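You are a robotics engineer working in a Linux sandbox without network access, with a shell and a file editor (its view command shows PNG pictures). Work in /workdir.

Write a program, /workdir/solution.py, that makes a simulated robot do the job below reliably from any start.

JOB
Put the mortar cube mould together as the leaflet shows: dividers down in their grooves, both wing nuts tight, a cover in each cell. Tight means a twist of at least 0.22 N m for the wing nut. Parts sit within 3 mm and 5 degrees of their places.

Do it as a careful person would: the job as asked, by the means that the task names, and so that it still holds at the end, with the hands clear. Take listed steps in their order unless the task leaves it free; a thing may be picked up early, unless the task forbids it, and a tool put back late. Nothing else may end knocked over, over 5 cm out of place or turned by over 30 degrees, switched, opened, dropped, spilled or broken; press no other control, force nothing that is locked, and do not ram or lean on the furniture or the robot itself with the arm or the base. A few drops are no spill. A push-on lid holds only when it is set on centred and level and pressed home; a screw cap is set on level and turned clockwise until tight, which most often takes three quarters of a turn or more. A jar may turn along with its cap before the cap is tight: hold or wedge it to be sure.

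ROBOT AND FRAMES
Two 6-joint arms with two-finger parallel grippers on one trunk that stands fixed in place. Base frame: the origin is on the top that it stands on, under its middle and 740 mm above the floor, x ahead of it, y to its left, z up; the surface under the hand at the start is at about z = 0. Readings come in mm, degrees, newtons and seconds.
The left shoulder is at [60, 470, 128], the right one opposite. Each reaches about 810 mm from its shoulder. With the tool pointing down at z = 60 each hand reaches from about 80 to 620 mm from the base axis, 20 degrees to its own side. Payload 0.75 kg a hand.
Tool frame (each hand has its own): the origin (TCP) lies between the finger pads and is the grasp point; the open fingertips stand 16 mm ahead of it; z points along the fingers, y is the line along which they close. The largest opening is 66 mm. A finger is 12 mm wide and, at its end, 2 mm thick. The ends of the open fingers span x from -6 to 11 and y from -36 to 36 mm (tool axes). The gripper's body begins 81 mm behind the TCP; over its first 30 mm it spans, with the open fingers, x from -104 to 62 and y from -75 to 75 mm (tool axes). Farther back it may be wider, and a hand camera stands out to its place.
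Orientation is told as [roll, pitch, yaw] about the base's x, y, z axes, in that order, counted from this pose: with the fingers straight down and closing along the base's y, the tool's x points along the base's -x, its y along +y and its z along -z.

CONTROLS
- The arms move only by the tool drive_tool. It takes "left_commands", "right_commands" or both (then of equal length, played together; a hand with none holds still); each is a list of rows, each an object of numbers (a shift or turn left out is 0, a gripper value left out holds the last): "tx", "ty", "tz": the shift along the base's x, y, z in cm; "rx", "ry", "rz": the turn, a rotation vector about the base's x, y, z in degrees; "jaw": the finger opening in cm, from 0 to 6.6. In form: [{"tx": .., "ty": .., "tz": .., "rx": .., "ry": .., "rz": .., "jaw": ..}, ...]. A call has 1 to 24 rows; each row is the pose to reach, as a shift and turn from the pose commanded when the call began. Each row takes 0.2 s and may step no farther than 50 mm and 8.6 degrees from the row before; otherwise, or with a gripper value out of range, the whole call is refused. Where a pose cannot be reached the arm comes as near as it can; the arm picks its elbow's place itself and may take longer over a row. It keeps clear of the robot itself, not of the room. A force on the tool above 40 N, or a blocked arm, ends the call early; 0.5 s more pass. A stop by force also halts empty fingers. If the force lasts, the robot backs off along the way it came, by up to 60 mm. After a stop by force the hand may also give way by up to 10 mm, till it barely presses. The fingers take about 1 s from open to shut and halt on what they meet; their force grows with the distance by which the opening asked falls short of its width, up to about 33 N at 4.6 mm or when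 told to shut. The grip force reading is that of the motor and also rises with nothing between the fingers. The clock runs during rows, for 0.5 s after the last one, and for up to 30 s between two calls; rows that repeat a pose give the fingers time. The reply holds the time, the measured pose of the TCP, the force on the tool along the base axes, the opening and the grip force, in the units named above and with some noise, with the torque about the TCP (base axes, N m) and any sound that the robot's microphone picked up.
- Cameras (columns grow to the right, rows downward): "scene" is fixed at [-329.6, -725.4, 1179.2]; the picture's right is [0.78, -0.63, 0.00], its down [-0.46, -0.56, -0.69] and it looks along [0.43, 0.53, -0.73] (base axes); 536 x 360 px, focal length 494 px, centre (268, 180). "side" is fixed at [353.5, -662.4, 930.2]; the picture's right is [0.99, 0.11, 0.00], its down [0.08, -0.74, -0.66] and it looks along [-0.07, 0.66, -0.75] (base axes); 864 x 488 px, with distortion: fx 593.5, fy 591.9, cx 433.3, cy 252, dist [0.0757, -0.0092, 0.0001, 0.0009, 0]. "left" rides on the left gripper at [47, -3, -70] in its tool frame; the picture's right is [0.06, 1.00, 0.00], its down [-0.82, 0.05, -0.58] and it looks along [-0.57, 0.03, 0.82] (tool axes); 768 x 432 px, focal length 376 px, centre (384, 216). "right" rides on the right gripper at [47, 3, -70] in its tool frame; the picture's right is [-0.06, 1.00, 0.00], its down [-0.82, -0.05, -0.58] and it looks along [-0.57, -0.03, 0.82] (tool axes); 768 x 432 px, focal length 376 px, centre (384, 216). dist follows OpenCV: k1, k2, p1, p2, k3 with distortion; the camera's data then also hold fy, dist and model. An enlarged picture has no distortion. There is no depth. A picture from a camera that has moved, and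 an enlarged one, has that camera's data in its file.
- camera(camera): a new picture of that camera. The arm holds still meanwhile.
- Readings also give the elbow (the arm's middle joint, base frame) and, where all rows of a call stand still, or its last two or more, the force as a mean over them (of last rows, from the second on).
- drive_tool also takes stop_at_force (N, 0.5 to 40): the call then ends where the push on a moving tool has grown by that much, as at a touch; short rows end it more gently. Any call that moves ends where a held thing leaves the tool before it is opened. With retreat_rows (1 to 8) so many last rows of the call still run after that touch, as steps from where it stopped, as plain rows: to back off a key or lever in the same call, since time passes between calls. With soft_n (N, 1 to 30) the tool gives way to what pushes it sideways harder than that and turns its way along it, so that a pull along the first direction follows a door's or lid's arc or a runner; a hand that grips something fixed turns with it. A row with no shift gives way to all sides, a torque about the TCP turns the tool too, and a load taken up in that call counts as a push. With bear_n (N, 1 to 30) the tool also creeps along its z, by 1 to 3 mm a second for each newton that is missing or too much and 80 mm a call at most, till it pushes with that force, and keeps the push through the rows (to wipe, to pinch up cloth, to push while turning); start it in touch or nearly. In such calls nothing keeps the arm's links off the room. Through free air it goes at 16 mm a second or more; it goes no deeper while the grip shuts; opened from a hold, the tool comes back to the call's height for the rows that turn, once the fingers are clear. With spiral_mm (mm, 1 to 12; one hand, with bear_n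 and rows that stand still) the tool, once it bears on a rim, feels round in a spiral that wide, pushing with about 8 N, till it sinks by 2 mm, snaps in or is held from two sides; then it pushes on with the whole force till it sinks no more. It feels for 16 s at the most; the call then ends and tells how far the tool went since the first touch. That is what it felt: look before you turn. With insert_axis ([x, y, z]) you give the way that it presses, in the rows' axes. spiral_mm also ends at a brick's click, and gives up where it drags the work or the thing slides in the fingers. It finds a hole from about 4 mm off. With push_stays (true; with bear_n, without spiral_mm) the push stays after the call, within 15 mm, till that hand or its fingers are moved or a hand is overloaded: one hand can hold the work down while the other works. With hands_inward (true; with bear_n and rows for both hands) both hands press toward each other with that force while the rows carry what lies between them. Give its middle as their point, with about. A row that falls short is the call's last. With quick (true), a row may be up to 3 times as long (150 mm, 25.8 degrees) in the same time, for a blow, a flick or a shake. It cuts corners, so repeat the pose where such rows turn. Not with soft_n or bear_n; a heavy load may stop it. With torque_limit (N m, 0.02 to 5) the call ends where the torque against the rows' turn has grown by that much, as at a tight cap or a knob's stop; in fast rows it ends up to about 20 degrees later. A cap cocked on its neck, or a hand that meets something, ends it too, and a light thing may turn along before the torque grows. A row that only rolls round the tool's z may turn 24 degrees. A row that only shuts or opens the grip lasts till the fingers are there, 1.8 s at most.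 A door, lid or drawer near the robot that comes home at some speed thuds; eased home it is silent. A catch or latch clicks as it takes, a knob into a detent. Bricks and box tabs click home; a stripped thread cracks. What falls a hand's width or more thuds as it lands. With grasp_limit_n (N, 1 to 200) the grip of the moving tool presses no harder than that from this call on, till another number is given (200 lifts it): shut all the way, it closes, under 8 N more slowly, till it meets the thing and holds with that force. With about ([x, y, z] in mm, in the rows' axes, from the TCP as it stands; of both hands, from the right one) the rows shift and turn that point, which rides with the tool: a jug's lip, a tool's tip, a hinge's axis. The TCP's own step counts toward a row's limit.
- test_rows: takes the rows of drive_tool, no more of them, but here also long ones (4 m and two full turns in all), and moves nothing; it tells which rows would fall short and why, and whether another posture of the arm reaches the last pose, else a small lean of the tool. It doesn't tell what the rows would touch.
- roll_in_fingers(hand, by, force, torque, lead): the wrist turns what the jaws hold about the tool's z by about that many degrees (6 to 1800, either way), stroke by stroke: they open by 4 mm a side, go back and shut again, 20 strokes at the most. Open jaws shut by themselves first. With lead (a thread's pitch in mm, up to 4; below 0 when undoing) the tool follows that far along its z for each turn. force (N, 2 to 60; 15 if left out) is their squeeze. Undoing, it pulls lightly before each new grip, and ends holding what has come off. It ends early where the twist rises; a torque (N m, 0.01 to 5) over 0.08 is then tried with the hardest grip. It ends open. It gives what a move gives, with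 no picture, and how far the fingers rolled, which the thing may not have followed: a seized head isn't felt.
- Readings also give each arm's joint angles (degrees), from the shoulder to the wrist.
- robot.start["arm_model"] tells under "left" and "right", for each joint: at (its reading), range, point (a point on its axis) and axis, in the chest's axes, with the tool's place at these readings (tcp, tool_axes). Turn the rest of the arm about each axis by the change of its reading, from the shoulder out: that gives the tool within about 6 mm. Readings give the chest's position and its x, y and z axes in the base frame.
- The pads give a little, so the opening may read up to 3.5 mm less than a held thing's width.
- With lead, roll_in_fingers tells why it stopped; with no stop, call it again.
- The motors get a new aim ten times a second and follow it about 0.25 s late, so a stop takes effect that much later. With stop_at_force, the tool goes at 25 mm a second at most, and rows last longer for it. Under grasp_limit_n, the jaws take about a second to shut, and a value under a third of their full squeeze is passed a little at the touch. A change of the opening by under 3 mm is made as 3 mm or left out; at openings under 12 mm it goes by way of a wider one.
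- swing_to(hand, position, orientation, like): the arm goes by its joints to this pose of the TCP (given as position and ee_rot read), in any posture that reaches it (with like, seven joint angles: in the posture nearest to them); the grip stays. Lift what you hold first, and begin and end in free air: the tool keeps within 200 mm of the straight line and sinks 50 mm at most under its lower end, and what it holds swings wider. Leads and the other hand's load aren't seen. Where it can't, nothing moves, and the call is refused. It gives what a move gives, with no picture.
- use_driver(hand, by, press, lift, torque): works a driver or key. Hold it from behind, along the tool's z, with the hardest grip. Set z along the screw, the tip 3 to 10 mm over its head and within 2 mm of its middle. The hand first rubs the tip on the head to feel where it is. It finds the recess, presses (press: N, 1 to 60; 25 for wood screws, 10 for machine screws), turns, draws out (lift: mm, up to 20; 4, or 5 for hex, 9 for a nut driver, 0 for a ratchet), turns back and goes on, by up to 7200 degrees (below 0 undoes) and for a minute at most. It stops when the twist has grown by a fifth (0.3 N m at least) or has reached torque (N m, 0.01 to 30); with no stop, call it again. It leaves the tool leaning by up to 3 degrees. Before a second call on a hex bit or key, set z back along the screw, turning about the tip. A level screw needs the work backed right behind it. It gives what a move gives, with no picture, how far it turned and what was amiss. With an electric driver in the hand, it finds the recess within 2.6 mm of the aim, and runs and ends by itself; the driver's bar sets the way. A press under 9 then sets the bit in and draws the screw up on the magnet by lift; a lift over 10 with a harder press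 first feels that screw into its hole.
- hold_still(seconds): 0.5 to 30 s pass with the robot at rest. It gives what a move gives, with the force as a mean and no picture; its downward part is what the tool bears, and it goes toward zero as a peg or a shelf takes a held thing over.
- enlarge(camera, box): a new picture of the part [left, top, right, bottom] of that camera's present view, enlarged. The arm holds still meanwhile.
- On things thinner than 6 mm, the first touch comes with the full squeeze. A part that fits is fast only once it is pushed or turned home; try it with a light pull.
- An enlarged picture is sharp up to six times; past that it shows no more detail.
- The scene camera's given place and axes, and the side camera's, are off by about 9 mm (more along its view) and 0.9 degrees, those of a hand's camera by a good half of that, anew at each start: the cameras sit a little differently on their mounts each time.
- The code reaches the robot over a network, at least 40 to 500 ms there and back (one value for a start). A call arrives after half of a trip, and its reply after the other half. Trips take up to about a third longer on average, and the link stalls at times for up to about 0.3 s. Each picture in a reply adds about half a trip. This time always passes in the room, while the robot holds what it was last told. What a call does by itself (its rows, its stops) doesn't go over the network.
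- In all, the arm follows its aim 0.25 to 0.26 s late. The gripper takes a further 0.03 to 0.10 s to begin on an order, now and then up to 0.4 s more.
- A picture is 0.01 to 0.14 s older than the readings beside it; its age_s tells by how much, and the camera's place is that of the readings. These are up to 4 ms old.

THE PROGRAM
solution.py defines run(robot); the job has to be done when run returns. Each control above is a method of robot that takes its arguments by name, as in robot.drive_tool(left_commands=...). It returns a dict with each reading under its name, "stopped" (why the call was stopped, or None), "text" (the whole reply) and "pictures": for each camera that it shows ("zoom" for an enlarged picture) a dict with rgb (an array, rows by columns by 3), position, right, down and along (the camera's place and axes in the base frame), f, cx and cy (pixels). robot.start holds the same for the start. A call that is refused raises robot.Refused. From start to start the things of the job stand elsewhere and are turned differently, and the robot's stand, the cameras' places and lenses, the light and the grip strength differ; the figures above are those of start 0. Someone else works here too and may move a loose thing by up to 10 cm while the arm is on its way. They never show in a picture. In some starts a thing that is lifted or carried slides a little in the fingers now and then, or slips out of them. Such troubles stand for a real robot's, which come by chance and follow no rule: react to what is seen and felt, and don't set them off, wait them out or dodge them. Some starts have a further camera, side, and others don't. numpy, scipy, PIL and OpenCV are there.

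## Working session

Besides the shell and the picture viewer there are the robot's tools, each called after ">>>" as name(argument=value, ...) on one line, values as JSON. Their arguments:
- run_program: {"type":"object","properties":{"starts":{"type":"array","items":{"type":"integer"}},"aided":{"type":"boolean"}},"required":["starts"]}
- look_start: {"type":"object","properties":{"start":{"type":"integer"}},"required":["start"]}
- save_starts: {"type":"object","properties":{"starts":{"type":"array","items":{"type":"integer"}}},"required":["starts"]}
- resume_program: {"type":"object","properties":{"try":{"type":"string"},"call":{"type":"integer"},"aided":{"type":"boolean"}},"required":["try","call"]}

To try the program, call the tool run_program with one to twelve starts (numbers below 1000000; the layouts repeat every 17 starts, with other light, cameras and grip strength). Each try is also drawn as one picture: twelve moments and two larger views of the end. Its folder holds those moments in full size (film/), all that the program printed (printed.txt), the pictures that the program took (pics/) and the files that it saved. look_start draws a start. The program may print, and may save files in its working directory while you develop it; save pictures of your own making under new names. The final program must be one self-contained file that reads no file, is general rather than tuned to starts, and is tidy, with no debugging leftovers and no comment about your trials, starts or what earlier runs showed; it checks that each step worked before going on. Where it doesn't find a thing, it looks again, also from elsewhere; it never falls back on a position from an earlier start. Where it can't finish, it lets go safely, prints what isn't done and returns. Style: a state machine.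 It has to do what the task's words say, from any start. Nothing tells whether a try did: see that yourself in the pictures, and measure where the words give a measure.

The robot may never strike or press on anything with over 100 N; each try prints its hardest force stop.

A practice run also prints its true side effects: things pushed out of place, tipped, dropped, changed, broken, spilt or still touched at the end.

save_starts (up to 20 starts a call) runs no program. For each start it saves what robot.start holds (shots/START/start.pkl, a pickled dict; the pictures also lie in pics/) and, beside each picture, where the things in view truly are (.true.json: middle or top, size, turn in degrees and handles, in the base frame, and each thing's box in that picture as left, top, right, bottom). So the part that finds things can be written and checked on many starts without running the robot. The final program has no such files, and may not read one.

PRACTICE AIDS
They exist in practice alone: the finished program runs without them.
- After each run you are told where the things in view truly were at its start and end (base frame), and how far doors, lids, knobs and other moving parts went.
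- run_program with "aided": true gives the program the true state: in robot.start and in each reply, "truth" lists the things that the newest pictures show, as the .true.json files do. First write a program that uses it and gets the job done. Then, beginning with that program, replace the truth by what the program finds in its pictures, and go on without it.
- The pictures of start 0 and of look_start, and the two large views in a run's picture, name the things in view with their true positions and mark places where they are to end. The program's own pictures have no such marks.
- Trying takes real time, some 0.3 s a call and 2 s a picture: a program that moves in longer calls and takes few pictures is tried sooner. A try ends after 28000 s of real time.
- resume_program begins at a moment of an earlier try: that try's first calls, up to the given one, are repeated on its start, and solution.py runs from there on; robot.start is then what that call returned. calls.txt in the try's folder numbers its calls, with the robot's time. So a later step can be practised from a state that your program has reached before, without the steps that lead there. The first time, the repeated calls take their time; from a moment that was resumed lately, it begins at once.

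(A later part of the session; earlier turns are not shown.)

```bash
cd /workdir && cat src/a_geometry.py src/b_parts.py
```

```text
import copy
import itertools
import re
from enum import Enum, auto

import cv2
import numpy as np
from scipy import ndimage
from scipy.spatial import ConvexHull
from scipy.spatial.transform import Rotation

# ---------------------------------------------------------------- geometry

X, Y, Z = np.eye(3)
DOWN = np.diag([-1.0, 1.0, -1.0])
norm, inv = np.linalg.norm, np.linalg.inv


def unit(v):
    return v / np.maximum(norm(v, axis=-1, keepdims=True), 1e-12)


def turn(vector):
    """Rotation matrix of a rotation vector in degrees."""
    return cv2.Rodrigues(np.radians(np.asarray(vector, float)))[0]


def turn_of(R):
    """Rotation vector in degrees of a rotation matrix."""
    return Rotation.from_matrix(R[:3, :3]).as_rotvec(degrees=True)


def spin(axis, degrees):
    """Rotation matrices about a unit axis, for one angle or an array of them."""
    x, y, z = axis
    a, K = np.radians(np.asarray(degrees, float))[..., None, None], np.array([[0, -z, y], [z, 0, -x], [-y, x, 0]])
    return np.eye(3) + np.sin(a) * K + (1 - np.cos(a)) * (K @ K)


def frame(p=(0, 0, 0), R=np.eye(3)):
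    T = np.zeros(np.broadcast_shapes(np.shape(p)[:-1], R.shape[:-2]) + (4, 4))
    T[..., :3, :3], T[..., :3, 3], T[..., 3, 3] = R, p, 1
    return T


def flat(x, y, yaw, z=0.0):
    return frame((x, y, z), spin(Z, yaw))


def carry(T, points):
    return np.asarray(points, float) @ T[:3, :3].T + T[:3, 3]


def nudge(T, step):
    """T shifted and turned (mm, degrees) in its own axes."""
    return T @ frame(step[:3], turn(step[3:]))


def step_between(A, B):
    D = inv(A) @ B
    return np.r_[D[:3, 3], turn_of(D)]


def shifted(T, v):
    return frame(T[..., :3, 3] + v, T[..., :3, :3])


def yaw_of(T):
    return np.degrees(np.arctan2(T[1, 0], T[0, 0]))


def angle(a, b):
    return np.degrees(np.arccos(np.clip(unit(a) @ unit(b), -1, 1)))


def wrap(a, period=360):
    return (a + period / 2) % period - period / 2


def corners(low, high):
    return np.array(list(itertools.product(*zip(low, high))), float)


class Solid:
    """A convex body, given by points that span it."""

    def __init__(self, points):
        hull = ConvexHull(points)
        self.points = hull.points[hull.vertices]
        self.triangles = hull.points[hull.simplices]
        self.planes = np.unique(hull.equations.round(5), axis=0)
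        self.middle = (self.points.min(0) + self.points.max(0)) / 2
        self.radius = norm(self.points - self.middle, axis=1).max()

    def hides(self, points, eye):
        """Which of the points the body hides from the eye."""
        ray = points - eye
        to_middle = self.middle - eye
        t = np.clip(ray @ to_middle / np.einsum("ij,ij->i", ray, ray), 0, 1)
        near = norm(ray * t[:, None] - to_middle, axis=1) < self.radius
        if near.any():
            start = self.planes[:, :3] @ eye + self.planes[:, 3]
            slope = ray[near] @ self.planes[:, :3].T
            slope[np.abs(slope) < 1e-9] = 1e-9
            t = -start / slope
            enter = np.where(slope < 0, t, 0).max(1)
            leave = np.where(slope > 0, t, 1).min(1)
            near[near] = np.maximum(enter, 0) < np.minimum(leave, 1)
        return near

    def distance(self, points):
        return (points @ self.planes[:, :3].T + self.planes[:, 3]).max(-1)

    def skin(self, spacing):
        """Points all over its surface."""
        points = []
        for a, b, c in self.triangles:
            n = int(max(norm(b - a), norm(c - a), norm(c - b)) / spacing) + 1
            u, v = np.triu_indices(n + 1)
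            points.append(a + np.outer(u / n, b - a) + np.outer(1 - v / n, c - a))
        points = np.vstack(points)
        return np.vstack([self.points, points[np.unique(np.round(points / spacing), axis=0, return_index=True)[1]]])


class Shape:
    """A rigid part: sampled edges that a camera can see, and convex solids."""

    SPACING = 0.7

    def __init__(self, name, paint, weight=0.0, period=360):
        self.name, self.paint, self.weight, self.period = name, paint, weight, period
        self.runs, self.cones, self.solids = [], [], []

    def _add(self, *columns):
        self.runs.append(np.stack(np.broadcast_arrays(*columns), 1))

    def edge(self, a, b, n1, n2, hollow=False):
        """A straight edge between two faces with the outward normals n1 and n2."""
        a, b, n1, n2 = (np.asarray(v, float) for v in (a, b, n1, n2))
        length = norm(b - a)
        count = int(length / self.SPACING + 0.618) + 1
        t = (np.arange(count) + 0.5) / count
        for piece in np.array_split(t, int(length / 43.3) + 1):
            self._faces(a + piece[:, None] * (b - a), unit(b - a), n1, n2, hollow)

    def _faces(self, points, tangent, n1, n2, hollow):
        cos = np.sum(n1 * n2, -1, keepdims=True)
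        sign = 1 if hollow else -1
        self._add(points, tangent, n1, n2, sign * unit(n2 - cos * n1), sign * unit(n1 - cos * n2))

    def rim(self, x, y, z, r, up=1, bore=False, hollow=False):
        """The circle where a level face meets an upright cylinder or bore."""
        for quarter in np.array_split(np.linspace(0, 2 * np.pi, 64, endpoint=False), 4):
            out = np.c_[np.cos(quarter), np.sin(quarter), 0 * quarter]
            self._faces([x, y, z] + r * out, np.cross(Z, out), Z * up, -out if bore else out, hollow)

    def outline(self, points, normal, depth, skip=(), back=True):
        """Edges of a prism: points go anticlockwise round its face, and it reaches depth behind."""
        points, normal = np.asarray(points, float), np.asarray(normal, float)
        along = np.roll(points, -1, 0) - points
        out = unit(np.cross(along, normal))
        for k, p in enumerate(points):
            q = p - normal * depth
            if k not in skip:
                self.edge(p, p + along[k], normal, out[k])
                if back:
                    self.edge(q, q + along[k], -normal, out[k])
                if (k - 1) % len(points) not in skip:
                    self.edge(p, q, out[k - 1], out[k], np.cross(along[k - 1], along[k]) @ normal < 0)

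    def block(self, low, high):
        self.solids.append(Solid(corners(low, high)))

    def box(self, low, high, **how):
        (x0, y0, z0), (x1, y1, z1) = low, high
        self.outline([(x0, y0, z1), (x1, y0, z1), (x1, y1, z1), (x0, y1, z1)], Z, z1 - z0, **how)
        self.block(low, high)

    def cone(self, x, y, z0, r0, z1, r1, seen=True):
        """An upright cylinder or cone, whose outline depends on the view."""
        if seen:
            self.cones.append((x, y, z0, r0, z1, r1))
        a = np.linspace(0, 2 * np.pi, 12, endpoint=False)
        self.solids.append(Solid(np.vstack([np.c_[x + r * np.cos(a), y + r * np.sin(a), z + 0 * a]
                                            for z, r in ((z0, r0), (z1, r1))])))

    def finish(self, spacing=6.0):
        self.points = np.vstack([s.points for s in self.solids])
        self.middle = (self.points.min(0) + self.points.max(0)) / 2
        self.radius = norm(self.points - self.middle, axis=1).max()
        self.skin = np.vstack([s.skin(spacing) for s in self.solids])
        self.samples = np.concatenate(self.runs + [np.zeros((0, 6, 3))])
        self.run_of = np.repeat(np.arange(len(self.runs)), [len(r) for r in self.runs])
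        return self

    def edges_for(self, eye):
        """Samples (point, tangent, two normals, two ways into the faces) and their run numbers."""
        samples, runs, run = [self.samples], [self.run_of], len(self.runs)
        for x, y, z0, r0, z1, r1 in self.cones:
            dx, dy = eye[0] - x, eye[1] - y
            cos = (r0 + (r1 - r0) * (eye[2] - z0) / (z1 - z0)) / max(np.hypot(dx, dy), 1e-6)
            count = int((z1 - z0) / self.SPACING + 0.618) + 1
            t = ((np.arange(count) + 0.5) / count)[:, None]
            for side in (-1, 1) if abs(cos) < 0.9 else ():
                a = np.arctan2(dy, dx) + side * np.arccos(cos)
                out = np.array([np.cos(a), np.sin(a), 0])
                low, high = [x, y, z0] + r0 * out, [x, y, z1] + r1 * out
                facing = unit(eye - low) * 0.3
                samples.append(np.stack(np.broadcast_arrays(
                    low + t * (high - low), unit(high - low), out + facing, out - facing, -out, -out), 1))
                runs.append(np.full(count, run))
                run += 1
        return np.concatenate(samples), np.concatenate(runs).astype(int)

    def hides(self, points, eye):
        hidden = np.zeros(len(points), bool)
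        ray = points - eye
        t = np.clip(ray @ (self.middle - eye) / np.einsum("ij,ij->i", ray, ray), 0, 1)
        near = np.flatnonzero(norm(eye + ray * t[:, None] - self.middle, axis=1) < self.radius)
        for solid in self.solids:
            if len(near):
                behind = solid.hides(points[near], eye)
                hidden[near[behind]] = True
                near = near[~behind]
        return hidden

    def distance(self, points):
        """How far the nearest of the points is from the shape; below 0 inside it."""
        return min(s.distance(points).min() for s in self.solids)


# ---------------------------------------------------------------- the kit and the gripper (mm, N)

PLATE_TOP, PIN_TOP, STUD_TOP = 14.0, 27.5, 97.0
STUD_X, PIN_X, PIN_Y = 126.0, 99.0, 32.0
GROOVES, CELLS = (-84.0, -28.0, 28.0, 84.0), (-56.0, 0.0, 56.0)
WALL_TOP = PLATE_TOP + 50
LUG_TOP = WALL_TOP + 6
SPACER_TOP = LUG_TOP + 20
RACK_FLOOR, RACK_SLOTS = 6.0, (-54.0, -18.0, 18.0, 54.0)
PLUG = 6.0
THREAD_TOP, PITCH = 96.7, 1.25


def plate_shape():
    s = Shape("plate", "grey", period=180)
    s.box((-144.6, -54.6, 0), (144.6, 54.6, PLATE_TOP))
    for a in (-1, 1):
        s.cone(a * STUD_X, 0, PLATE_TOP, 3.95, STUD_TOP - 2, 3.95)
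        s.cone(a * STUD_X, 0, STUD_TOP - 2, 3.95, STUD_TOP, 3.1, seen=False)
        s.rim(a * STUD_X, 0, STUD_TOP, 3.1)
        for y in (-PIN_Y, PIN_Y):
            s.cone(a * PIN_X, y, PLATE_TOP, 2.85, PIN_TOP - 3.5, 2.85)
            s.cone(a * PIN_X, y, PIN_TOP - 3.5, 2.85, PIN_TOP, 1.2)
            s.rim(a * PIN_X, y, PIN_TOP, 1.2)
            s.rim(a * PIN_X, y, PLATE_TOP, 2.85, hollow=True)
    return s.finish()


def wall_shape():
    """Its grooves are on its -y side."""
    s = Shape("wall", "grey", 3.8)
    half, thick, groove, floor = 108, 6.95, 3.6, -3.05
    face = [(-half, -thick)]
    for x in GROOVES:
        face += [(x - groove, -thick), (x - groove, floor), (x + groove, floor), (x + groove, -thick)]
    face += [(half, -thick)]
    s.outline([(x, y, 50) for x, y in face + [(half, thick), (-half, thick)]], Z, 50)
    s.block((-half, floor, 0), (half, thick, 50))
    for (x0, _), (x1, _) in zip(face[::4], face[1::4]):
        s.block((x0, -thick, 0), (x1, 0, 50))
    for x in (-PIN_X, PIN_X):
        s.rim(x, 0, 50, 3.5, bore=True)
    return s.finish()


def divider_shape():
    s = Shape("divider", "brass", 1.0, 180)
    s.box((-2.85, -28.35, 0), (2.85, 28.35, 50))
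    return s.finish()


def collar_shape():
    s = Shape("collar", "blue", 1.5, 180)
    (x0, y0), (x1, y1), top, lug = (85.6, 29.5), (89.45, 33.4), 19.8, 5.8
    s.outline([(-x1, -y1, top), (x1, -y1, top), (x1, y1, top), (-x1, y1, top)], Z, top)
    s.outline([(-x0, -y0, top), (-x0, y0, top), (x0, y0, top), (x0, -y0, top)], Z, top)
    for a in (-1, 1):
        s.block((-x1, a * y0, 0), (x1, a * y1, top))
        s.block((a * x0, -y1, 0), (a * x1, y1, top))
        s.box((a * x1, -a * 18, 0), (a * 141, a * 18, lug), skip=(3,))
        s.rim(a * STUD_X, 0, lug, 4.8, bore=True)
        s.edge((a * x1, -18, lug), (a * x1, 18, lug), Z, a * X, hollow=True)
    return s.finish()


def spacer_shape():
    s = Shape("spacer", "dark", 0.2, 0)
    s.cone(0, 0, 0, 11, 20, 11)
    for z, up in ((0, -1), (20, 1)):
        s.rim(0, 0, z, 11, up)
        s.rim(0, 0, z, 4.4, up, bore=True)
    return s.finish()


def nut_shape():
    """Its wings stand out along x."""
    s = Shape("wing nut", "grey", 0.3, 180)
    s.cone(0, 0, 0, 9.05, 12.35, 9.05)
    for z, up in ((0, -1), (12.35, 1)):
        s.rim(0, 0, z, 9.05, up)
        s.rim(0, 0, z, 4.25, up, bore=True)
    for a in (-1, 1):
        wing = np.array([(a * x, -a * 2.1, z) for x, z in
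                         ((8.85, 3), (15.1, 5.75), (21.85, 14.5), (21.8, 24), (14.1, 24), (7.5, 12.35))])
        s.outline(wing, -a * Y, 4.2, skip=(5,))
        s.solids.append(Solid(np.vstack([wing, wing * [1, -1, 1]])))
    return s.finish()


def cover_shape():
    s = Shape("cover", "orange", 0.4, 90)
    s.box((-23.3, -23.3, 0), (23.3, 23.3, PLUG))
    s.box((-26.7, -26.7, PLUG), (26.7, 26.7, 9.7))
    s.cone(0, 0, 9.7, 8.5, 21, 8.5)
    s.cone(0, 0, 24, 10.2, 38, 10.2)
    s.cone(0, 0, 21, 8.5, 40, 9.5, seen=False)
    s.rim(0, 0, 9.7, 8.5, hollow=True)
    s.rim(0, 0, 39.3, 9.5)
    return s.finish()


def rack_shape():
    s = Shape("rack", "wood", period=180)
    s.box((-70, -34.9, 0), (70, 34.9, 5.5))
    ends = [-70] + [x + a * 4 for x in RACK_SLOTS for a in (-1, 1)] + [70]
    for x0, x1 in zip(ends[::2], ends[1::2]):
        s.box((x0, -34.9, 5.5), (x1, 34.9, 15.5), back=False)
    return s.finish()


def finger_shape(side):
    """In the tool's axes, with its pad at y = 0."""
    s = Shape("finger", "dark")
    front, back, heel, tip, knuckle = np.array(
        [(9, 0, 16), (-0.7, 0, 16), (-23.2, 6.1, -45), (9.1, 1.9, 16), (18.4, 21.5, -30)]) * [1, side, 1]
    s.edge(front, back, -side * Y, Z)
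    s.edge(back, heel, -side * Y, -X)
    s.edge(tip, tip + 0.8 * (knuckle - tip), X, side * Y + 0.3 * Z)
    rest = np.array([(-0.7, 1.9, 16), (-23.2, 28, -45), (18, 2, -45), (18, 28, -45)]) * [1, side, 1]
    s.solids.append(Solid(np.vstack([front, back, heel, tip, knuckle, rest])))
    s.block((-23, side * 5, -78), (23, side * 43, -37))
    return s.finish()


def palm_shape():
    s = Shape("palm", "dark")
    s.block((-26, -76, -115), (31, 76, -74))
    s.block((-106, -24, -150), (-26, 24, -82))
    s.block((31, -16, -92), (63, 16, -58))
    s.block((-36, -40, -235), (36, 40, -115))
    return s.finish(13)


def leaflet_shape():
    """Its foot runs along y, and it leans back along x."""
    s = Shape("leaflet", "white")
    up, half = np.array([152, 0, 262.5]), 213.3 * Y
    s.outline([half, -half, up - half, up + half], unit(np.cross(up, Y)), 2, back=False)
    for share in np.arange(0, 1, 0.05):
        low, high = share * up, (share + 0.05) * up
        s.solids.append(Solid([p + side * half for p in (low, high, low + 4 * X, high + 4 * X) for side in (-1, 1)]))
    s.solids.append(Solid([p + side * half for p in (4 * X, 190 * X, 40 * Z + 190 * X, 40 * Z + 25 * X) for side in (-1, 1)]))
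    return s.finish(40)


def stand_shape():
    """The robot's post, which leans back, and the feet of its arms."""
    s = Shape("stand", "dark")
    s.cone(0, 0, 0, 55, 100, 45, seen=False)
    s.solids.append(Solid(np.vstack([corners((x - 30, -30, z), (x + 30, 30, z)) for x, z in ((-10, 100), (-220, 850))])))
    for y in (-470, 470):
        s.cone(60, y, 0, 110, 15, 110, seen=False)
        s.cone(60, y, 0, 65, 170, 65, seen=False)
    return s.finish(200)


def limb_shape(length):
    s = Shape("limb", "dark")
    s.block((-45, -45, -40), (45, 45, length + 45))
    return s.finish(200)


def block_shape(low, high):
    s = Shape("block", "dark")
    s.block(low, high)
    return s.finish(500)


PLATE, WALL, DIVIDER, COLLAR = plate_shape(), wall_shape(), divider_shape(), collar_shape()
SPACER, NUT, COVER, RACK = spacer_shape(), nut_shape(), cover_shape(), rack_shape()
FINGERS, PALM, LIMB = {side: finger_shape(side) for side in (-1, 1)}, palm_shape(), limb_shape(303)
LEAFLET, STAND = leaflet_shape(), stand_shape()
KIT = {PLATE: 1, COLLAR: 1, COVER: 3, RACK: 1, WALL: 2, NUT: 2, SPACER: 2, DIVIDER: 4}
UPRIGHT, LYING = np.eye(4), frame((0, 12, 9), spin(X, 90))
RESTS = {shape: [UPRIGHT] for shape in KIT} | {NUT: [UPRIGHT, LYING]}


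def settled(shape, T):
    """The pose that a part takes when it is let go at T on the table, and the rest that it is then in."""
    rest = max(RESTS[shape], key=lambda rest: rest[2, :3] @ T[2, :3])
    level = T @ inv(rest)
    return flat(*level[:2, 3], yaw_of(level)) @ rest, rest
```

```bash
cd /workdir && cat src/c_vision.py
```

```text
# ---------------------------------------------------------------- fitting shapes to pictures


class Pose:
    """A rigid transform that a fit may change; sigma is its doubt in its own axes (mm, degrees)."""

    def __init__(self, T, sigma):
        self.expect(T, sigma)

    def expect(self, T, sigma):
        self.T, self.prior = T.copy(), T.copy()
        sigma = np.asarray(sigma, float)
        self.sigma = np.repeat(sigma, 3) if len(sigma) == 2 else sigma
        self.spread = np.diag(self.sigma ** 2)

    @property
    def doubt(self):
        return np.sqrt(np.diag(self.spread))


def flatly(shift, twist):
    """The doubt of a thing that stands on something level."""
    return np.array([shift, shift, 0, 0, 0, twist])


def chained(chain):
    T = np.eye(4)
    for link in chain:
        T = T @ (link.T if isinstance(link, Pose) else link)
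    return T


class Body:
    """A shape at the end of a chain of transforms."""

    def __init__(self, shape, *chain):
        self.shape, self.chain = shape, chain

    @property
    def T(self):
        return chained(self.chain)

    @property
    def middle(self):
        return carry(self.T, self.shape.middle)

    def distance(self, other):
        return min(a.shape.distance(carry(inv(a.T) @ b.T, b.shape.skin)) for a, b in ((self, other), (other, self)))


def paints(rgb):
    """How much each colour looks like each kind of surface, from 0 to 1."""
    r, g, b = np.moveaxis(np.asarray(rgb, np.float32) + 3, -1, 0)
    warm, yellow, blue = np.log(r / g), np.log(g / b), np.log(b / r)

    def above(value, limit, width):
        return np.clip((value - limit) / width + 0.5, 0, 1)

    return {
        "orange": above(warm, 0.36, 0.16),
        "brass": np.maximum(above(yellow, 0.55, 0.3) * above(-warm, -0.52, 0.2), above(g, 200, 40)),
        "wood": above(-blue, 0.3, 0.2) * above(-warm, -0.55, 0.2),
        "blue": above(blue, 0.3, 0.2),
        "grey": above(-np.abs(blue), -0.45, 0.2),
        "dark": above(-np.abs(blue), -0.3, 0.2) * above(-g, -130, 60),
        "white": above(-np.abs(blue), -0.45, 0.2) * above(g, 90, 40),
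    }


class View:
    """One picture, the chain that leads to its camera, and what stands in it."""

    def __init__(self, picture, *chain):
        rgb = picture["rgb"]
        self.f, self.centre = picture["f"], np.array([picture["cx"], picture["cy"]]) - 0.5
        if np.any(picture.get("dist", 0)):
            lens = np.array([[self.f, 0, self.centre[0]], [0, picture.get("fy", self.f), self.centre[1]], [0, 0, 1]])
            plain = lens.copy()
            plain[1, 1] = self.f
            rgb = cv2.undistort(rgb, lens, np.asarray(picture["dist"], float), None, plain)
        self.rgb, self.chain = rgb, chain
        self.size = np.array(rgb.shape[1::-1])
        self.bodies, self.screens = [], []
        self._levels = {}

    @property
    def T(self):
        return chained(self.chain)

    def level(self, step):
        """The picture, smoothed for reading it at steps of so many pixels."""
        if step not in self._levels:
            self._levels[step] = cv2.GaussianBlur(self.rgb.astype(np.float32), (0, 0), 0.6 * step)
        return self._levels[step]

    def project(self, points):
        local = carry(inv(self.T), points)
        depth = np.maximum(local[..., 2], 1e-3)
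        return self.centre + self.f * local[..., :2] / depth[..., None], depth

    def inside(self, pixels, margin=2):
        return np.all((pixels > margin) & (pixels < self.size - 1 - margin), -1)

    def hidden(self, points, paint=None):
        """Which points lie behind something, or behind something of this paint."""
        eye, hidden = self.T[:3, 3], np.zeros(len(points), bool)
        for body in self.bodies + self.screens:
            if paint in (None, body.shape.paint):
                back = inv(body.T)
                hidden |= body.shape.hides(carry(back, points), carry(back, eye))
        return hidden

    def read(self, pixels, step=1):
        pixels = pixels.astype(np.float32)
        return cv2.remap(self.level(step), pixels[..., 0], pixels[..., 1], cv2.INTER_LINEAR,
                         borderMode=cv2.BORDER_REPLICATE)


def camera_frame(picture):
    R = np.array([picture["right"], picture["down"], picture["along"]], float).T
    u, _, v = np.linalg.svd(R)
    return frame(picture["position"], u @ v)


class Edges:
    """The edge samples of one body that one view should show, and what it shows near them."""

    PEAKS = 4

    def __init__(self, view, body, spacing=5.0):
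        self.view, self.body = view, body
        T, camera = body.T, view.T
        eye = carry(inv(T), camera[:3, 3])
        s, run = body.shape.edges_for(eye)
        ray = unit(eye - s[:, 0])
        front = np.einsum("nkj,nj->nk", s[:, 2:4], ray) > 0.03
        pixels, depth = view.project(carry(T, s[:, 0]))
        tangent = view.project(carry(T, s[:, 0] + 0.1 * s[:, 1]))[0] - pixels
        keep = front.any(1) & (depth > 15) & view.inside(pixels) & (norm(np.cross(s[:, 1], ray), axis=1) > 0.2)
        stride = norm(np.diff(pixels, axis=0, prepend=pixels[:1]), axis=1).clip(0, spacing)
        keep &= np.diff(np.floor(np.cumsum(stride) / spacing + 1e-6), prepend=-1) > 0
        index = np.flatnonzero(keep)
        if len(index):
            lifted = s[index, 0] + 0.15 * unit(s[index, 2] + s[index, 3]) + 0.6 * ray[index]
            index = index[~view.hidden(carry(T, lifted))]
        self.index, self.local, self.run = index, s[index, 0], run[index]
        self.pixels, self.scale = pixels[index], view.f / depth[index]
        self.tangent = unit(tangent[index])
        self.normal = self.tangent[:, ::-1] * [-1, 1]
        reach = [np.sum((view.project(carry(T, self.local + 0.1 * s[index, k]))[0] - self.pixels) * self.normal, 1)
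                 for k in (4, 5)]
        self.painted = [np.any([front[index, k] & (side * reach[k] > 0) for k in (0, 1)], 0) for side in (-1, 1)]

    def __len__(self):
        return len(self.index)

    def offsets(self):
        """How far each sample has moved across its edge since it was laid out, in pixels."""
        return np.sum((self.view.project(carry(self.body.T, self.local))[0] - self.pixels) * self.normal, 1)

    def slopes(self, columns, count):
        """Change of those offsets with each free number of the poses."""
        points, camera = carry(self.body.T, self.local), self.view.T
        local = carry(inv(camera), points)
        g = np.c_[self.normal, -np.sum(self.normal * local[:, :2], 1) / local[:, 2]]
        g = (g * (self.view.f / local[:, 2:])) @ camera[:3, :3].T
        J = np.zeros((len(self), count))
        for chain, sign in ((self.body.chain, 1), (self.view.chain, -1)):
            for k, link in enumerate(chain):
                if isinstance(link, Pose) and link in columns:
                    W = chained(chain[:k + 1])
                    block = np.c_[g @ W[:3, :3], np.radians(np.cross(points - W[:3, 3], g) @ W[:3, :3])]
                    J[:, columns[link]] += sign * block[:, link.sigma > 0]
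        return J

    def search(self, reach):
        """Find the colour steps within reach pixels across each sample."""
        self.step = step = int(np.clip(2 ** np.ceil(np.log2(max(reach / 24, 1))), 1, 8))
        half = int(reach / step) + 4
        across = np.arange(-half, half + 1) * step
        line = self.pixels[:, None] + across[:, None] * self.normal[:, None]
        colour = np.mean([self.view.read(line + t * step * self.tangent[:, None], step) for t in (-1.6, 0, 1.6)], 0)
        level = np.sqrt(colour + 10)
        change = np.zeros(colour.shape[:2])
        change[:, 1:-1] = norm(level[:, 2:] - level[:, :-2], axis=2)
        change[~self.view.inside(line, 0)] = 0
        strength = change ** 2 / (change ** 2 + 0.6 ** 2)
        paint = paints(colour)[self.body.shape.paint]
        for side, painted in zip((2, -2), self.painted):
            strength[painted] *= 0.15 + 0.85 * np.roll(paint[painted], side, 1)
        left, right = np.roll(change, 1, 1), np.roll(change, -1, 1)
        strength[(change <= left) | (change < right) | (change < 0.15)] = 0
        strength[:, :2] = strength[:, -2:] = 0
        place = across + step * 0.5 * (right - left) / np.maximum(2 * change - left - right, 1e-6)
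        best = np.argsort(-strength * (1 - 0.3 * np.abs(across) / across[-1]), 1)[:, :self.PEAKS]
        self.strength = np.take_along_axis(strength, best, 1)
        self.found = np.where(self.strength > 0, np.take_along_axis(place, best, 1), 1e3)
        self.tolerance = np.hypot(0.7 * step, 0.2 * self.scale)
        shared = np.bincount(self.run)[self.run]
        self.weight = 1 / ((0.4 * step) ** 2 + shared * ((0.2 * step) ** 2 + (0.08 * self.scale) ** 2))

    def matches(self):
        """For each sample, from 0 to 1, how well the picture shows an edge where it now lies."""
        miss = (self.found - self.offsets()[:, None]) / (1.5 * self.tolerance[:, None])
        return (np.minimum(self.strength * 1.6, 1) * np.exp(-0.5 * miss ** 2)).max(1)

    def faint(self):
        """Which samples have the same paint on both sides, so that they may well not show."""
        camera, faint = self.view.T, np.ones(len(self), bool)
        for side in (-1, 1):
            beside = self.pixels + side * self.normal * (1 + self.scale[:, None])
            rays = np.c_[(beside - self.view.centre) / self.view.f, np.ones(len(self))]
            faint &= self.view.hidden(carry(camera, rays * (self.view.f / self.scale[:, None] + 80)), self.body.shape.paint)
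        return faint


class Fit:
    """Moves the given poses till the edges of the views' bodies lie on the pictures' edges."""

    random = np.random.default_rng(0)

    def __init__(self, views, poses, rounds=3, spacing=5.0, reach=90):
        self.columns, self.count = {}, 0
        for pose in poses:
            free = int(np.sum(pose.sigma > 0))
            self.columns[pose] = slice(self.count, self.count + free)
            self.count += free
        self.sigma = np.concatenate([p.sigma[p.sigma > 0] for p in poses] + [[]])
        spread = np.diag(self.sigma ** 2)
        for k in range(rounds):
            self.edges = [e for v in views for b in v.bodies if len(e := Edges(v, b, spacing))]
            if not self.edges:
                return
            J = [e.slopes(self.columns, self.count) for e in self.edges]
            doubts = [np.sqrt(np.einsum("ij,ij->i", j @ spread, j)) for j in J]
            for e, doubt in zip(self.edges, doubts):
                e.search(np.clip(2.5 * np.percentile(doubt, 80) + 0.6 * e.scale.mean(), 5, reach))
            if self.count:
                covariance = self._solve(np.vstack(J), np.concatenate(doubts), spread, 24 if k == 0 else 6)
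                spread = 0.02 * spread + 9 * covariance
        for pose, columns in self.columns.items():
            pose.spread = np.zeros((6, 6))
            pose.spread[np.ix_(pose.sigma > 0, pose.sigma > 0)] = covariance[columns, columns]

    def _solve(self, J, doubt, spread, tries):
        found, strength, tolerance, weight = (
            np.concatenate([getattr(e, name) for e in self.edges])
            for name in ("found", "strength", "tolerance", "weight"))
        away = np.concatenate([step_between(p.prior, p.T)[p.sigma > 0] for p in self.columns])
        prior = self.sigma ** -2
        worth = 0.25 * np.sqrt(np.minimum(weight * tolerance ** 2, 1))

        def likeness(steps, width):
            miss = (found - (steps @ J.T)[..., None]) / width[:, None]
            return strength * np.exp(-0.5 * np.minimum(miss * miss, 60))

        def score(steps, width):
            return 4 * likeness(steps, width).max(-1) @ worth - 0.5 * (away + steps) ** 2 @ prior

        def improve(steps, width):
            like = likeness(steps, width)
            total = like.sum(-1)
            aim = (like * found).sum(-1) / np.maximum(total, 1e-12)
            w = weight * (tolerance / width) ** 2 * total / (total + 0.25)
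            H = np.array([(J.T * row) @ J for row in w]) + np.diag(prior)
            return np.linalg.solve(H, ((w * aim) @ J - prior * away)[..., None])[..., 0], H

        root = np.linalg.cholesky(spread + 1e-12 * np.eye(self.count))
        draws = self.random.standard_normal((12 * tries, self.count)) @ root.T
        draws = draws[np.argsort(-score(draws, np.hypot(tolerance, 0.3 * doubt)))[:tries]]
        steps = np.vstack([np.zeros(self.count), draws])
        for part in (0.5, 0.35, 0.25, 0.17, 0.11, 0.07, 0.04, 0.02):
            steps = improve(steps, np.hypot(tolerance, part * doubt))[0]
        steps = np.vstack([np.zeros(self.count), steps])
        steps = steps[np.argsort(-score(steps, 1.5 * tolerance))[:3]]
        for part in (1.5, 1.2, 1, 1, 1):
            steps, H = improve(steps, part * tolerance)
        best = np.argmax(score(steps, tolerance))
        for pose, columns in self.columns.items():
            step = np.zeros(6)
            step[pose.sigma > 0] = steps[best, columns]
            pose.T = nudge(pose.T, step)
        return np.linalg.inv(H[best])

    def support(self, bodies=None):
        """The share of the edges, of all bodies or of these, that the pictures confirm, and their length in mm."""
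        chosen = [e for e in self.edges if bodies is None or e.body in bodies]
        if not chosen:
            return 0.0, 0.0
        length, match, faint = np.concatenate([(5 / e.scale, e.matches(), e.faint()) for e in chosen], 1)
        return float(np.average(match, weights=1 - 0.7 * faint * (1 - match))), float(length.sum())
```

```bash
cd /workdir && cat src/c_vision_find.py src/d_arm.py
```

```text
# ---------------------------------------------------------------- finding things in a picture


class Pattern:
    """The level upper edges of a thing at rest, with a spot of its paint inside each.

    Its members are shapes with their poses; it looks the same after a turn by period degrees.
    """

    MARKS = 70

    def __init__(self, members, period):
        self.members, marks = members, []
        for shape, T in members:
            s = shape.samples @ T[:3, :3].T
            s[:, 0] += T[:3, 3]
            for face in (0, 1):
                upper = s[(s[:, 2 + face, 2] > 0.4) & (np.abs(s[:, 1, 2]) < 0.4)]
                hidden = [np.any([other.hides(carry(inv(W), upper[:, 0] + Z), carry(inv(W), 5000 * (Z + side)))
                                  for other, W in members], 0) for side in (0 * Z, X, -X, Y, -Y)]
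                upper = upper[np.sum(hidden, 0) + hidden[0] < 2]
                marks += [(p, np.degrees(np.arctan2(t[1], t[0])), p + 2.5 * inward, shape.paint)
                          for p, t, inward in upper[:, [0, 1, 4 + face]]]
        self.marks = [marks[k] for k in np.linspace(0, len(marks) - 1, self.MARKS).astype(int)]
        self.radius = max(norm(mark[0][:2]) for mark in self.marks)
        self.yaws = np.linspace(0, period, int(np.radians(period) * self.radius / 4) + 1, endpoint=False)


class Search:
    """Slides patterns over one view, which it lays flat at the height of each edge."""

    CELL, BORDER, WAYS, UNSEEN = 2.0, 135, 12, 30
    # From and to, relative to the table's colour: the logarithms of brightness, red by blue, and red by green.
    TOPS = {"grey": ((0.2, 9), (-0.45, -0.12), (-9, 9)), "dark": ((-9, 0.15), (-0.42, -0.14), (-9, 9)),
            "blue": ((-9, 9), (-9, -0.48), (-9, 9)), "orange": ((-9, 9), (0.4, 9), (0.24, 9)),
            "brass": ((-9, 9), (0.2, 9), (-9, 0.22)), "wood": ((-9, 9), (0.12, 0.55), (-9, 0.22)),
            "white": ((0.4, 9), (-0.4, 0.05), (-9, 9))}

    def __init__(self, view, low, high):
        self.view, self.low = copy.copy(view), np.array(low, float)
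        self.view.screens = []
        self.size = ((np.array(high) - low) / self.CELL).astype(int) + 1
        self.filled, self.layers = np.zeros(view.size[::-1], np.uint8), {}
        for body in view.bodies + view.screens:
            self.cover(body)
        colour, seen = self.flattened(0)
        inner = (slice(self.BORDER, -self.BORDER),) * 2
        self.table = np.median(np.log(colour[inner][seen[inner]] + 3), 0) if seen[inner].any() else np.zeros(3)

    def cover(self, body):
        """Note in each pixel up to what height a known body hides things."""
        self.view.screens.append(body)
        for solid in body.shape.solids:
            points = carry(body.T, solid.skin(60))
            pixels, depth = self.view.project(points)
            if np.sum(depth > 10) > 2:
                outline, top = cv2.convexHull(pixels[depth > 10].astype(np.int32)), min(points[:, 2].max() + 10, 255)
                self.filled = np.maximum(self.filled, cv2.fillConvexPoly(0 * self.filled, outline, int(top)))
        self.layers = {}

    def flattened(self, height):
        """The picture as a map of the level at this height, and where that map tells something."""
        view = self.view
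        level = np.c_[X * self.CELL, Y * self.CELL, [*(self.low - self.BORDER * self.CELL), height]]
        level[:, 2] -= view.T[:3, 3]
        H = np.c_[X * view.f, Y * view.f, [*view.centre, 1]] @ view.T[:3, :3].T @ level
        size = tuple(map(int, self.size + 2 * self.BORDER))
        colour, free = (cv2.warpPerspective(image, H, size, flags=cv2.INTER_LINEAR | cv2.WARP_INVERSE_MAP)
                        for image in (view.level(1), np.uint8(255) * (self.filled <= min(height, 254))))
        ahead = H[2, 0] * np.arange(size[0]) + H[2, 1] * np.arange(size[1])[:, None] + H[2, 2] > 20
        return colour, cv2.erode(np.uint8(ahead & (free > 200)), np.ones((3, 3))) > 0

    def layer(self, height, kind):
        """From 0 to 100, over a level: an edge that runs in the way with this number, or this paint."""
        height = 2 * round(height / 2)
        if height not in self.layers:
            colour, seen = self.flattened(height)
            dx, dy = (cv2.Sobel(np.sqrt(colour + 10), -1, *way, scale=0.25) for way in ((1, 0), (0, 1)))
            xx, xy, yy = (np.einsum("ijk,ijk->ij", a, b) for a, b in ((dx, dx), (dx, dy), (dy, dy)))
            r, g, b = np.moveaxis(np.log(colour + 3) - np.float32(self.table), 2, 0)
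            self.layers[height] = dict(seen=seen, slopes=(xx, xy, yy), tints=((r + g + b) / 3, r - b, r - g))
        layers = self.layers[height]
        if kind not in layers:
            if kind in self.TOPS:
                like = np.prod([np.clip(np.minimum(tint - low, high - tint) / 0.1 + 0.5, 0, 1)
                                for tint, (low, high) in zip(layers["tints"], self.TOPS[kind])], 0)
            else:
                (xx, xy, yy), (c, s) = layers["slopes"], map(float, spin(Z, kind * 180 / self.WAYS)[:2, 0])
                across = (s * s * xx - 2 * s * c * xy + c * c * yy) / (xx + yy + 1e-6)
                like = np.square(np.square(np.square(across))) * (xx + yy) / (xx + yy + 0.3)
            like = cv2.dilate(np.uint8(100 * like * layers["seen"]), np.ones((3, 3)))
            layers[kind] = np.maximum(like, np.uint8(self.UNSEEN) * ~layers["seen"]).astype(np.uint16)
        return layers[kind]

    def scores(self, pattern, yaw):
        """For every place: how well the edges agree, times how well the paint does."""
        R, (width, height) = spin(Z, yaw), self.size
        sums = np.zeros((2, height, width), np.uint16)
        for point, way, spot, paint in pattern.marks:
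            for total, p, kind in zip(sums, (point, spot), (round((way + yaw) / 180 * self.WAYS) % self.WAYS, paint)):
                column, row = np.round((R @ p)[:2] / self.CELL).astype(int) + self.BORDER
                total += self.layer(p[2], kind)[row:row + height, column:column + width]
        return cv2.blur(np.float32(sums[0]) * sums[1], (3, 3)) / (100 * pattern.MARKS) ** 2

    def guesses(self, pattern, count):
        """The best few poses of a pattern, with their scores."""
        peaks, chosen = [], []
        for yaw in pattern.yaws:
            scores = self.scores(pattern, yaw)
            for _ in range(4):
                _, score, _, place = cv2.minMaxLoc(scores)
                peaks.append((score, yaw, self.low + self.CELL * np.array(place)))
                cv2.circle(scores, place, 10, 0, -1)
        for score, yaw, place in sorted(peaks, key=lambda peak: -peak[0]):
            if score > 0.35 and all(norm(place - p) > 20 or abs(wrap(yaw - a)) > 25 for _, a, p in chosen):
                chosen.append((score, yaw, place))
        return [(score, flat(*place, yaw)) for score, yaw, place in chosen[:count]]

    def finds(self, pattern, count):
        """Those guesses that all the edges of the thing bear out, with the weight of their evidence."""
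        finds = []
        for score, T in self.guesses(pattern, count):
            pose = Pose(T, flatly(2.5, 130 / pattern.radius * (len(pattern.yaws) > 1)))
            self.view.bodies = [Body(shape, pose, W) for shape, W in pattern.members]
            support, length = Fit([self.view], [pose]).support()
            if support > 0.52 and score * support ** 2 > 0.2:
                finds.append(((support - 0.5) * length, pose.T))
        return finds

# ---------------------------------------------------------------- the arms

UPPER_ARM, FOREARM, HAND = np.array([59.57, 0, 300.04]), 300.0, 199.75
FULL_OPENING = 66.0


class Trouble(Exception):
    """A step did not work out."""


def links(q):
    """From the shoulder: the tool's frame, and a point on each joint's axis with that axis."""
    q = np.moveaxis(q, -1, 0)
    upper = spin(Z, q[0]) @ spin(Y, q[1])
    lower = upper @ spin(Y, q[2])
    rolled = lower @ spin(Z, q[3])
    R = rolled @ spin(Y, q[4]) @ spin(Z, q[5])
    elbow = upper @ UPPER_ARM
    wrist = elbow + FOREARM * lower[..., 2]
    axes = [Z + 0 * elbow, upper[..., 1], upper[..., 1], lower[..., 2], rolled[..., 1], R[..., 2]]
    return (frame(wrist + HAND * R[..., 2], R),
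            np.stack([0 * elbow, 0 * elbow, elbow, wrist, wrist, wrist], -2), np.stack(axes, -2))


def joints_of(T):
    """The joint angles, elbow up, that bring the tool nearest to T, from the shoulder."""
    x, y, z = np.moveaxis(T[..., :3, 3] - HAND * T[..., :3, 2], -1, 0)
    upper = norm(UPPER_ARM)
    cos = np.clip((x * x + y * y + z * z - upper ** 2 - FOREARM ** 2) / (2 * upper * FOREARM), -1, 1)
    bend, crank = np.arccos(cos), np.arctan2(UPPER_ARM[0], UPPER_ARM[2])
    lean = np.arctan2(np.hypot(x, y), z) - np.arctan2(FOREARM * np.sin(bend), upper + FOREARM * cos)
    waist, shoulder, elbow = np.degrees([np.arctan2(y, x), lean - crank, bend + crank])
    M = spin(Y, -shoulder - elbow) @ spin(Z, -waist) @ T[..., :3, :3]
    wrist = np.degrees([np.arctan2(M[..., 1, 2], M[..., 0, 2]), np.arccos(np.clip(M[..., 2, 2], -1, 1)),
                        np.arctan2(M[..., 2, 1], -M[..., 2, 0])])
    return np.stack([waist, shoulder, elbow, *wrist], -1)


def torques(q, load=0.0):
    """What the arm's weight and a load at the tool put on each joint, in N m."""
    T, points, axes = links(q)
    elbow, wrist = points[..., 2, :], points[..., 3, :]
    total = np.zeros(np.shape(q))
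    for weight, middle, count in ((7.8, 0.65 * elbow, 2), (7.4, 0.45 * elbow + 0.55 * wrist, 3),
                                  (7.8, T[..., :3, :] @ [-12, 0, -115, 1], 6), (load, T[..., :3, 3], 6)):
        lever = middle[..., None, :] - points
        total[..., :count] += weight * (lever[..., 0] * axes[..., 1] - lever[..., 1] * axes[..., 0])[..., :count] / 1000
    return total


class Calibration:
    """Where a hand truly is for given joint readings, learnt from its camera's pictures.

    Its numbers: the joints' offsets, their give under weight, the shoulder's pose, the tool's pose.
    """

    SIGMA = np.r_[[3] * 6, 0, [0.2] * 5, 16, 16, 7, [0.4] * 3, [1.5] * 3, [0.4] * 3]
    FLOOR = np.diag(np.repeat([0.4, 0.1], 3) ** 2)

    def __init__(self, shoulder):
        self.shoulder, self.sightings = shoulder, []
        self.errors, self.spread = np.zeros(24), np.eye(24)

    @property
    def ready(self):
        return len(self.sightings) >= 4

    @property
    def shift(self):
        """How far the robot stands from where the frame of the pictures has it."""
        return (self.errors * self.SIGMA)[12:15] * [1, 1, 0]

    def _parts(self, q, load):
        offsets, give, base, tool = np.split(self.errors * self.SIGMA, 4)
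        return offsets + give * torques(q, load), nudge(frame(self.shoulder), base), nudge(np.eye(4), tool)

    def pose(self, q, load=0.0):
        bend, base, tool = self._parts(q, load)
        return base @ links(q + bend)[0] @ tool

    def joints(self, T, load=0.0):
        _, base, tool = self._parts(np.zeros(6), 0)
        q = joints_of(inv(base) @ T @ inv(tool))
        return q - self._parts(q - self.errors[:6] * self.SIGMA[:6], load)[0]

    def slopes(self, q):
        T, points, axes = links(q + self._parts(q, 0)[0])
        p, R = T[:3, 3], T[:3, :3]

        def turning(points, axes):
            return np.c_[np.radians(np.cross(axes, p - points)) @ R, axes @ R].T

        joints = turning(points, axes)
        shifts = np.r_[R.T, np.zeros((3, 3))]
        return np.c_[joints, joints * torques(q), shifts, turning(0, np.eye(3)), np.eye(6)] * self.SIGMA

    def doubt(self, q):
        J = self.slopes(q)
        return np.sqrt(np.diag(J @ self.spread @ J.T + self.FLOOR))

    def learn(self, q, hand):
        self.sightings.append((q, hand.T, np.linalg.inv(hand.spread + self.FLOOR)))
        for _ in range(3 if len(self.sightings) < 8 else 1):
            H, pull = np.eye(24), -self.errors
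            for q, T, weight in self.sightings:
                J, miss = self.slopes(q), step_between(self.pose(q), T)
                if len(self.sightings) > 5:
                    weight = weight / (1 + miss @ weight @ miss / 30)
                H, pull = H + J.T @ weight @ J, pull + J.T @ weight @ miss
            self.spread = np.linalg.inv(H)
            self.errors = self.errors + self.spread @ pull


class Arm:
    """One arm. Its joints stick till their aim is a band ahead, so every move aims that much beyond."""

    LOW, HIGH = np.array([-75, -30, 34, -160, 15, -168]), np.array([63, 67, 160, 160, 122, 168])
    STIFFNESS = np.array([4.0, 2.1, 3.0, 0.7, 1.4, 0.4])
    JOINT_STEP = np.array([4.0, 4.0, 4.5, 7.0, 6.0, 7.5])

    def __init__(self, robot, name):
        self.robot, self.name, self.side = robot, name, 1 if name == "left" else -1
        self.shoulder = np.array([60.0, 470.0 * self.side, 128.0])
        self.calibration = Calibration(self.shoulder)
        self.low, self.high = self.LOW.copy(), self.HIGH.copy()
        self.low[0], self.high[0] = sorted([self.side * self.LOW[0], self.side * self.HIGH[0]])
        self.parked = np.array([-5.0, -10, 90, 0, 100, 0] if name == "left" else [-45.0, 20, 75, 0, 85, 0])
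        self.offset, self.hand = np.eye(4), Pose(np.eye(4), (1, 1))
        self.held, self.jaw = None, FULL_OPENING
        self.wait()
        self.aim = self.q - self.sag(self.q)
        camera = camera_frame(robot.camera(camera=name)["pictures"][name])
        self.mount = Pose(inv(shifted(links(self.q)[0], self.shoulder)) @ camera, (3.5, 3.5, 5, 0.35, 0.35, 0.35))

    def find_camera(self):
        """Learn how the hand's camera sits from the fingers in its pictures."""
        views = []
        for jaw in (36, 10, FULL_OPENING):
            self.grip(jaw)
            views.append(View(self.robot.camera(camera=self.name)["pictures"][self.name], self.mount))
            views[-1].bodies = gripper(np.eye(4), self.gap)[:2]
        if Fit(views, [self.mount], rounds=4).support()[0] < 0.6:
            self.mount.T = self.mount.prior
            raise Trouble("the %s camera does not show the fingers" % self.name)

    def read(self, reply):
        R = Rotation.from_euler("xyz", reply[self.name + "_ee_rot"], degrees=True).as_matrix() @ DOWN
        self.q = joints_of(frame(reply[self.name + "_position"] - self.shoulder, R))
        self.gap, self.stopped = reply[self.name + "_finger_gap"], reply["stopped"]
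        self.force, self.torque = np.array(reply[self.name + "_force"]), np.array(reply[self.name + "_torque"])
        self.hand.T = self.T

    @property
    def load(self):
        return self.held.shape.weight if self.held else 0.0

    @property
    def twist(self):
        """The torque against a roll that turns clockwise as the hand sees it, in N m."""
        return -self.torque @ self.T[:3, 2]

    def pose_at(self, q):
        T = self.calibration.pose(q, self.load)
        return frame(T[..., :3, 3] + self.offset[:3, 3], self.offset[:3, :3] @ T[..., :3, :3])

    @property
    def T(self):
        return self.pose_at(self.q)

    def limbs(self):
        ends = links(self.q)[1][1:4] + self.shoulder
        across = spin(Z, self.q[0]) @ Y
        return [Body(LIMB, frame(a, np.c_[np.cross(across, unit(b - a)), across, unit(b - a)]))
                for a, b in zip(ends, ends[1:])]

    def seen_at(self, T):
        """Take T as the hand's true pose, here and nearby."""
        model = self.calibration.pose(self.q, self.load)
        self.offset, self.hand.T = frame(T[:3, 3] - model[:3, 3], T[:3, :3] @ model[:3, :3].T), T

    def joints(self, T):
        plain = frame(T[..., :3, 3] - self.offset[:3, 3], self.offset[:3, :3].T @ T[..., :3, :3])
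        return self.calibration.joints(plain, self.load)

    def room(self, q):
        """How many degrees the joint nearest to its limit has left."""
        return np.minimum(q - self.low, self.high - q).min(-1)

    def strain(self, q):
        """How awkward a posture is. Near full stretch the joints' friction reads as a large force."""
        room = self.room(q)
        cost = (25 / (q[..., 2] - 22).clip(1)) ** 4 + 3 / (room.clip(0) + 3) + (8 / q[..., 4].clip(1)) ** 2
        return np.where(room < 0, np.inf, cost)

    def band(self, q):
        return np.array([0.12, 0.35 + 0.1 * abs(torques(q, self.load)[1]), 0.42, 0.18, 0.23, 0.17])

    def sag(self, q):
        weight = torques(q)
        return (torques(q, self.load) - weight) / self.STIFFNESS + weight * [0, 0.2, 0.1, 0, 0, 0]

    def rows(self, aims, **more):
        """The rows of one call that lead through these joint aims."""
        start, turned, rows = links(self.aim)[0], np.zeros(3), []
        for T in links(np.array(aims))[0]:
            short = turn_of(T[:3, :3] @ start[:3, :3].T)
            turned = min(short, short - 360 * unit(short), key=lambda vector: norm(vector - turned))
            values = np.r_[(T[:3, 3] - start[:3, 3]) / 10, turned]
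            rows.append(dict(zip(("tx", "ty", "tz", "rx", "ry", "rz"), map(float, values)), **more))
        return {self.name + "_commands": rows}

    def send(self, aims, jaw=None, expect_stop=False, **options):
        """Play joint aims, one for each row or more where a step is too long. False after an expected stop."""
        steps, last = [], self.aim
        for aim in aims:
            step = step_between(links(last)[0], links(aim)[0])
            count = int(max(norm(step[:3]) / 47, norm(step[3:]) / 8.2)) + 1
            steps += list(np.linspace(last, aim, count + 1)[1:])
            last = aim
        self.jaw = self.jaw if jaw is None else jaw
        for first in range(0, len(steps), 24):
            call = steps[first:first + 24]
            self.read(self.robot.drive_tool(**self.rows(call, jaw=self.jaw / 10), **options))
            self.aim = self.q - self.sag(self.q) if self.stopped else call[-1]
            if self.stopped and not expect_stop:
                raise Trouble("the %s hand was stopped: %s" % (self.name, self.stopped))
            if self.stopped:
                return False
        return True

    def reaches(self, hands):
        """Whether the robot itself finds these poses, in turn, in reach and clear of its body."""
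        goals = self.joints(np.array(hands))
        above = goals[0] + [0, -15, 0, 0, 15, 0]
        lead = np.linspace(self.aim, above.clip(self.low, self.high), 15)[1:]
        verdict = self.robot.test_rows(**self.rows([*lead, *goals])).get(self.name + " hand would fall short", "")
        return all(int(row) <= len(lead) for row in re.findall(r"\d+", verdict.split("(")[0]))

    def follow(self, path, jaw=None, relax=True, free=True, **options):
        """Move through joint angles, one set for each row.

        With relax the joints end unstrained. A free move is one that touches nothing:
        what it falls short by is then put down to the model and not to a push.
        """
        path = np.array([self.q, *path])
        moving = np.ptp(path, axis=0) > 0.04
        ways = np.sign(np.diff(path, axis=0)) * moving
        ways = np.vstack([ways[:1], ways])
        aims = [q - self.sag(q) + way * self.band(q) for q, way in zip(path, ways)]
        aims += [aims[-1], path[-1] - self.sag(path[-1])] if relax else []
        before = self.q
        if self.send(aims, jaw, **options) and free:
            band, neutral = self.band(self.q), self.q - self.sag(self.q)
            slid = (ways[-1] * (self.q - before) > 0.3) | (np.ptp(path, axis=0) > 3)
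            self.aim = neutral + np.where(slid, 0 if relax else ways[-1] * band,
                                          np.clip(self.aim - neutral, -band, band))

    def duration(self, path):
        """The rows that each leg of a path needs. Near full stretch a brisk move reads as a large force."""
        steps = np.abs(np.diff(path, axis=0)) / self.JOINT_STEP
        steps[:, 1:3] /= ((np.minimum(path[1:], path[:-1])[:, 2:3] - 38) / 45).clip(0.2, 1)
        return steps.max(1)

    @staticmethod
    def eased(count):
        """Shares of a way for about so many rows at full speed, with a gentle start and end."""
        steps = np.ones(int(np.ceil(count)))
        steps = np.r_[0.5, steps, 0.55, 0.2] if count > 1.5 else steps if count > 0 else np.ones(1)
        return np.cumsum(steps) / steps.sum()

    def line(self, T, speed=100.0):
        """Joint angles along the straight way to T, at a speed in mm a second."""
        start = self.T
        step = step_between(start, T)
        count = max(norm(step[:3]) / (0.2 * speed), self.duration(np.array([self.q, self.joints(T)]))[0])
        return [self.joints(nudge(start, share * step)) for share in self.eased(count)]

    def slide(self, T, speed=100.0, **how):
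        self.follow(self.line(T, speed), **how)

    def miss(self, T):
        """How far the hand is from T: the shift along the base's axes and the turn in degrees."""
        now = self.T
        return T[:3, 3] - now[:3, 3], norm(turn_of(T[:3, :3] @ now[:3, :3].T))

    def settle(self, T, within=1.0, tries=4):
        for _ in range(tries):
            shift, twist = self.miss(T)
            if norm(shift) < within and twist < 0.4 + 0.3 * within:
                break
            self.slide(T, 40)

    def relax(self):
        """Stop pushing."""
        self.send([self.q - self.sag(self.q)])

    def grip(self, jaw):
        """Open or shut the fingers where the hand is."""
        self.send([self.aim], jaw)

    def grips(self, width):
        """Whether the shut fingers have something of about this width between them."""
        return max(width - 5, 1.5) < self.gap < width + 4

    def wait(self, seconds=0.5):
        self.read(self.robot.hold_still(seconds=seconds))


def finger_skin(gap):
    return np.vstack([shape.skin + Y * side * gap / 2 for side, shape in FINGERS.items()])


def gripper(hand, gap):
    return [Body(shape, hand, frame(Y * side * gap / 2)) for side, shape in FINGERS.items()] + [Body(PALM, hand)]
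```

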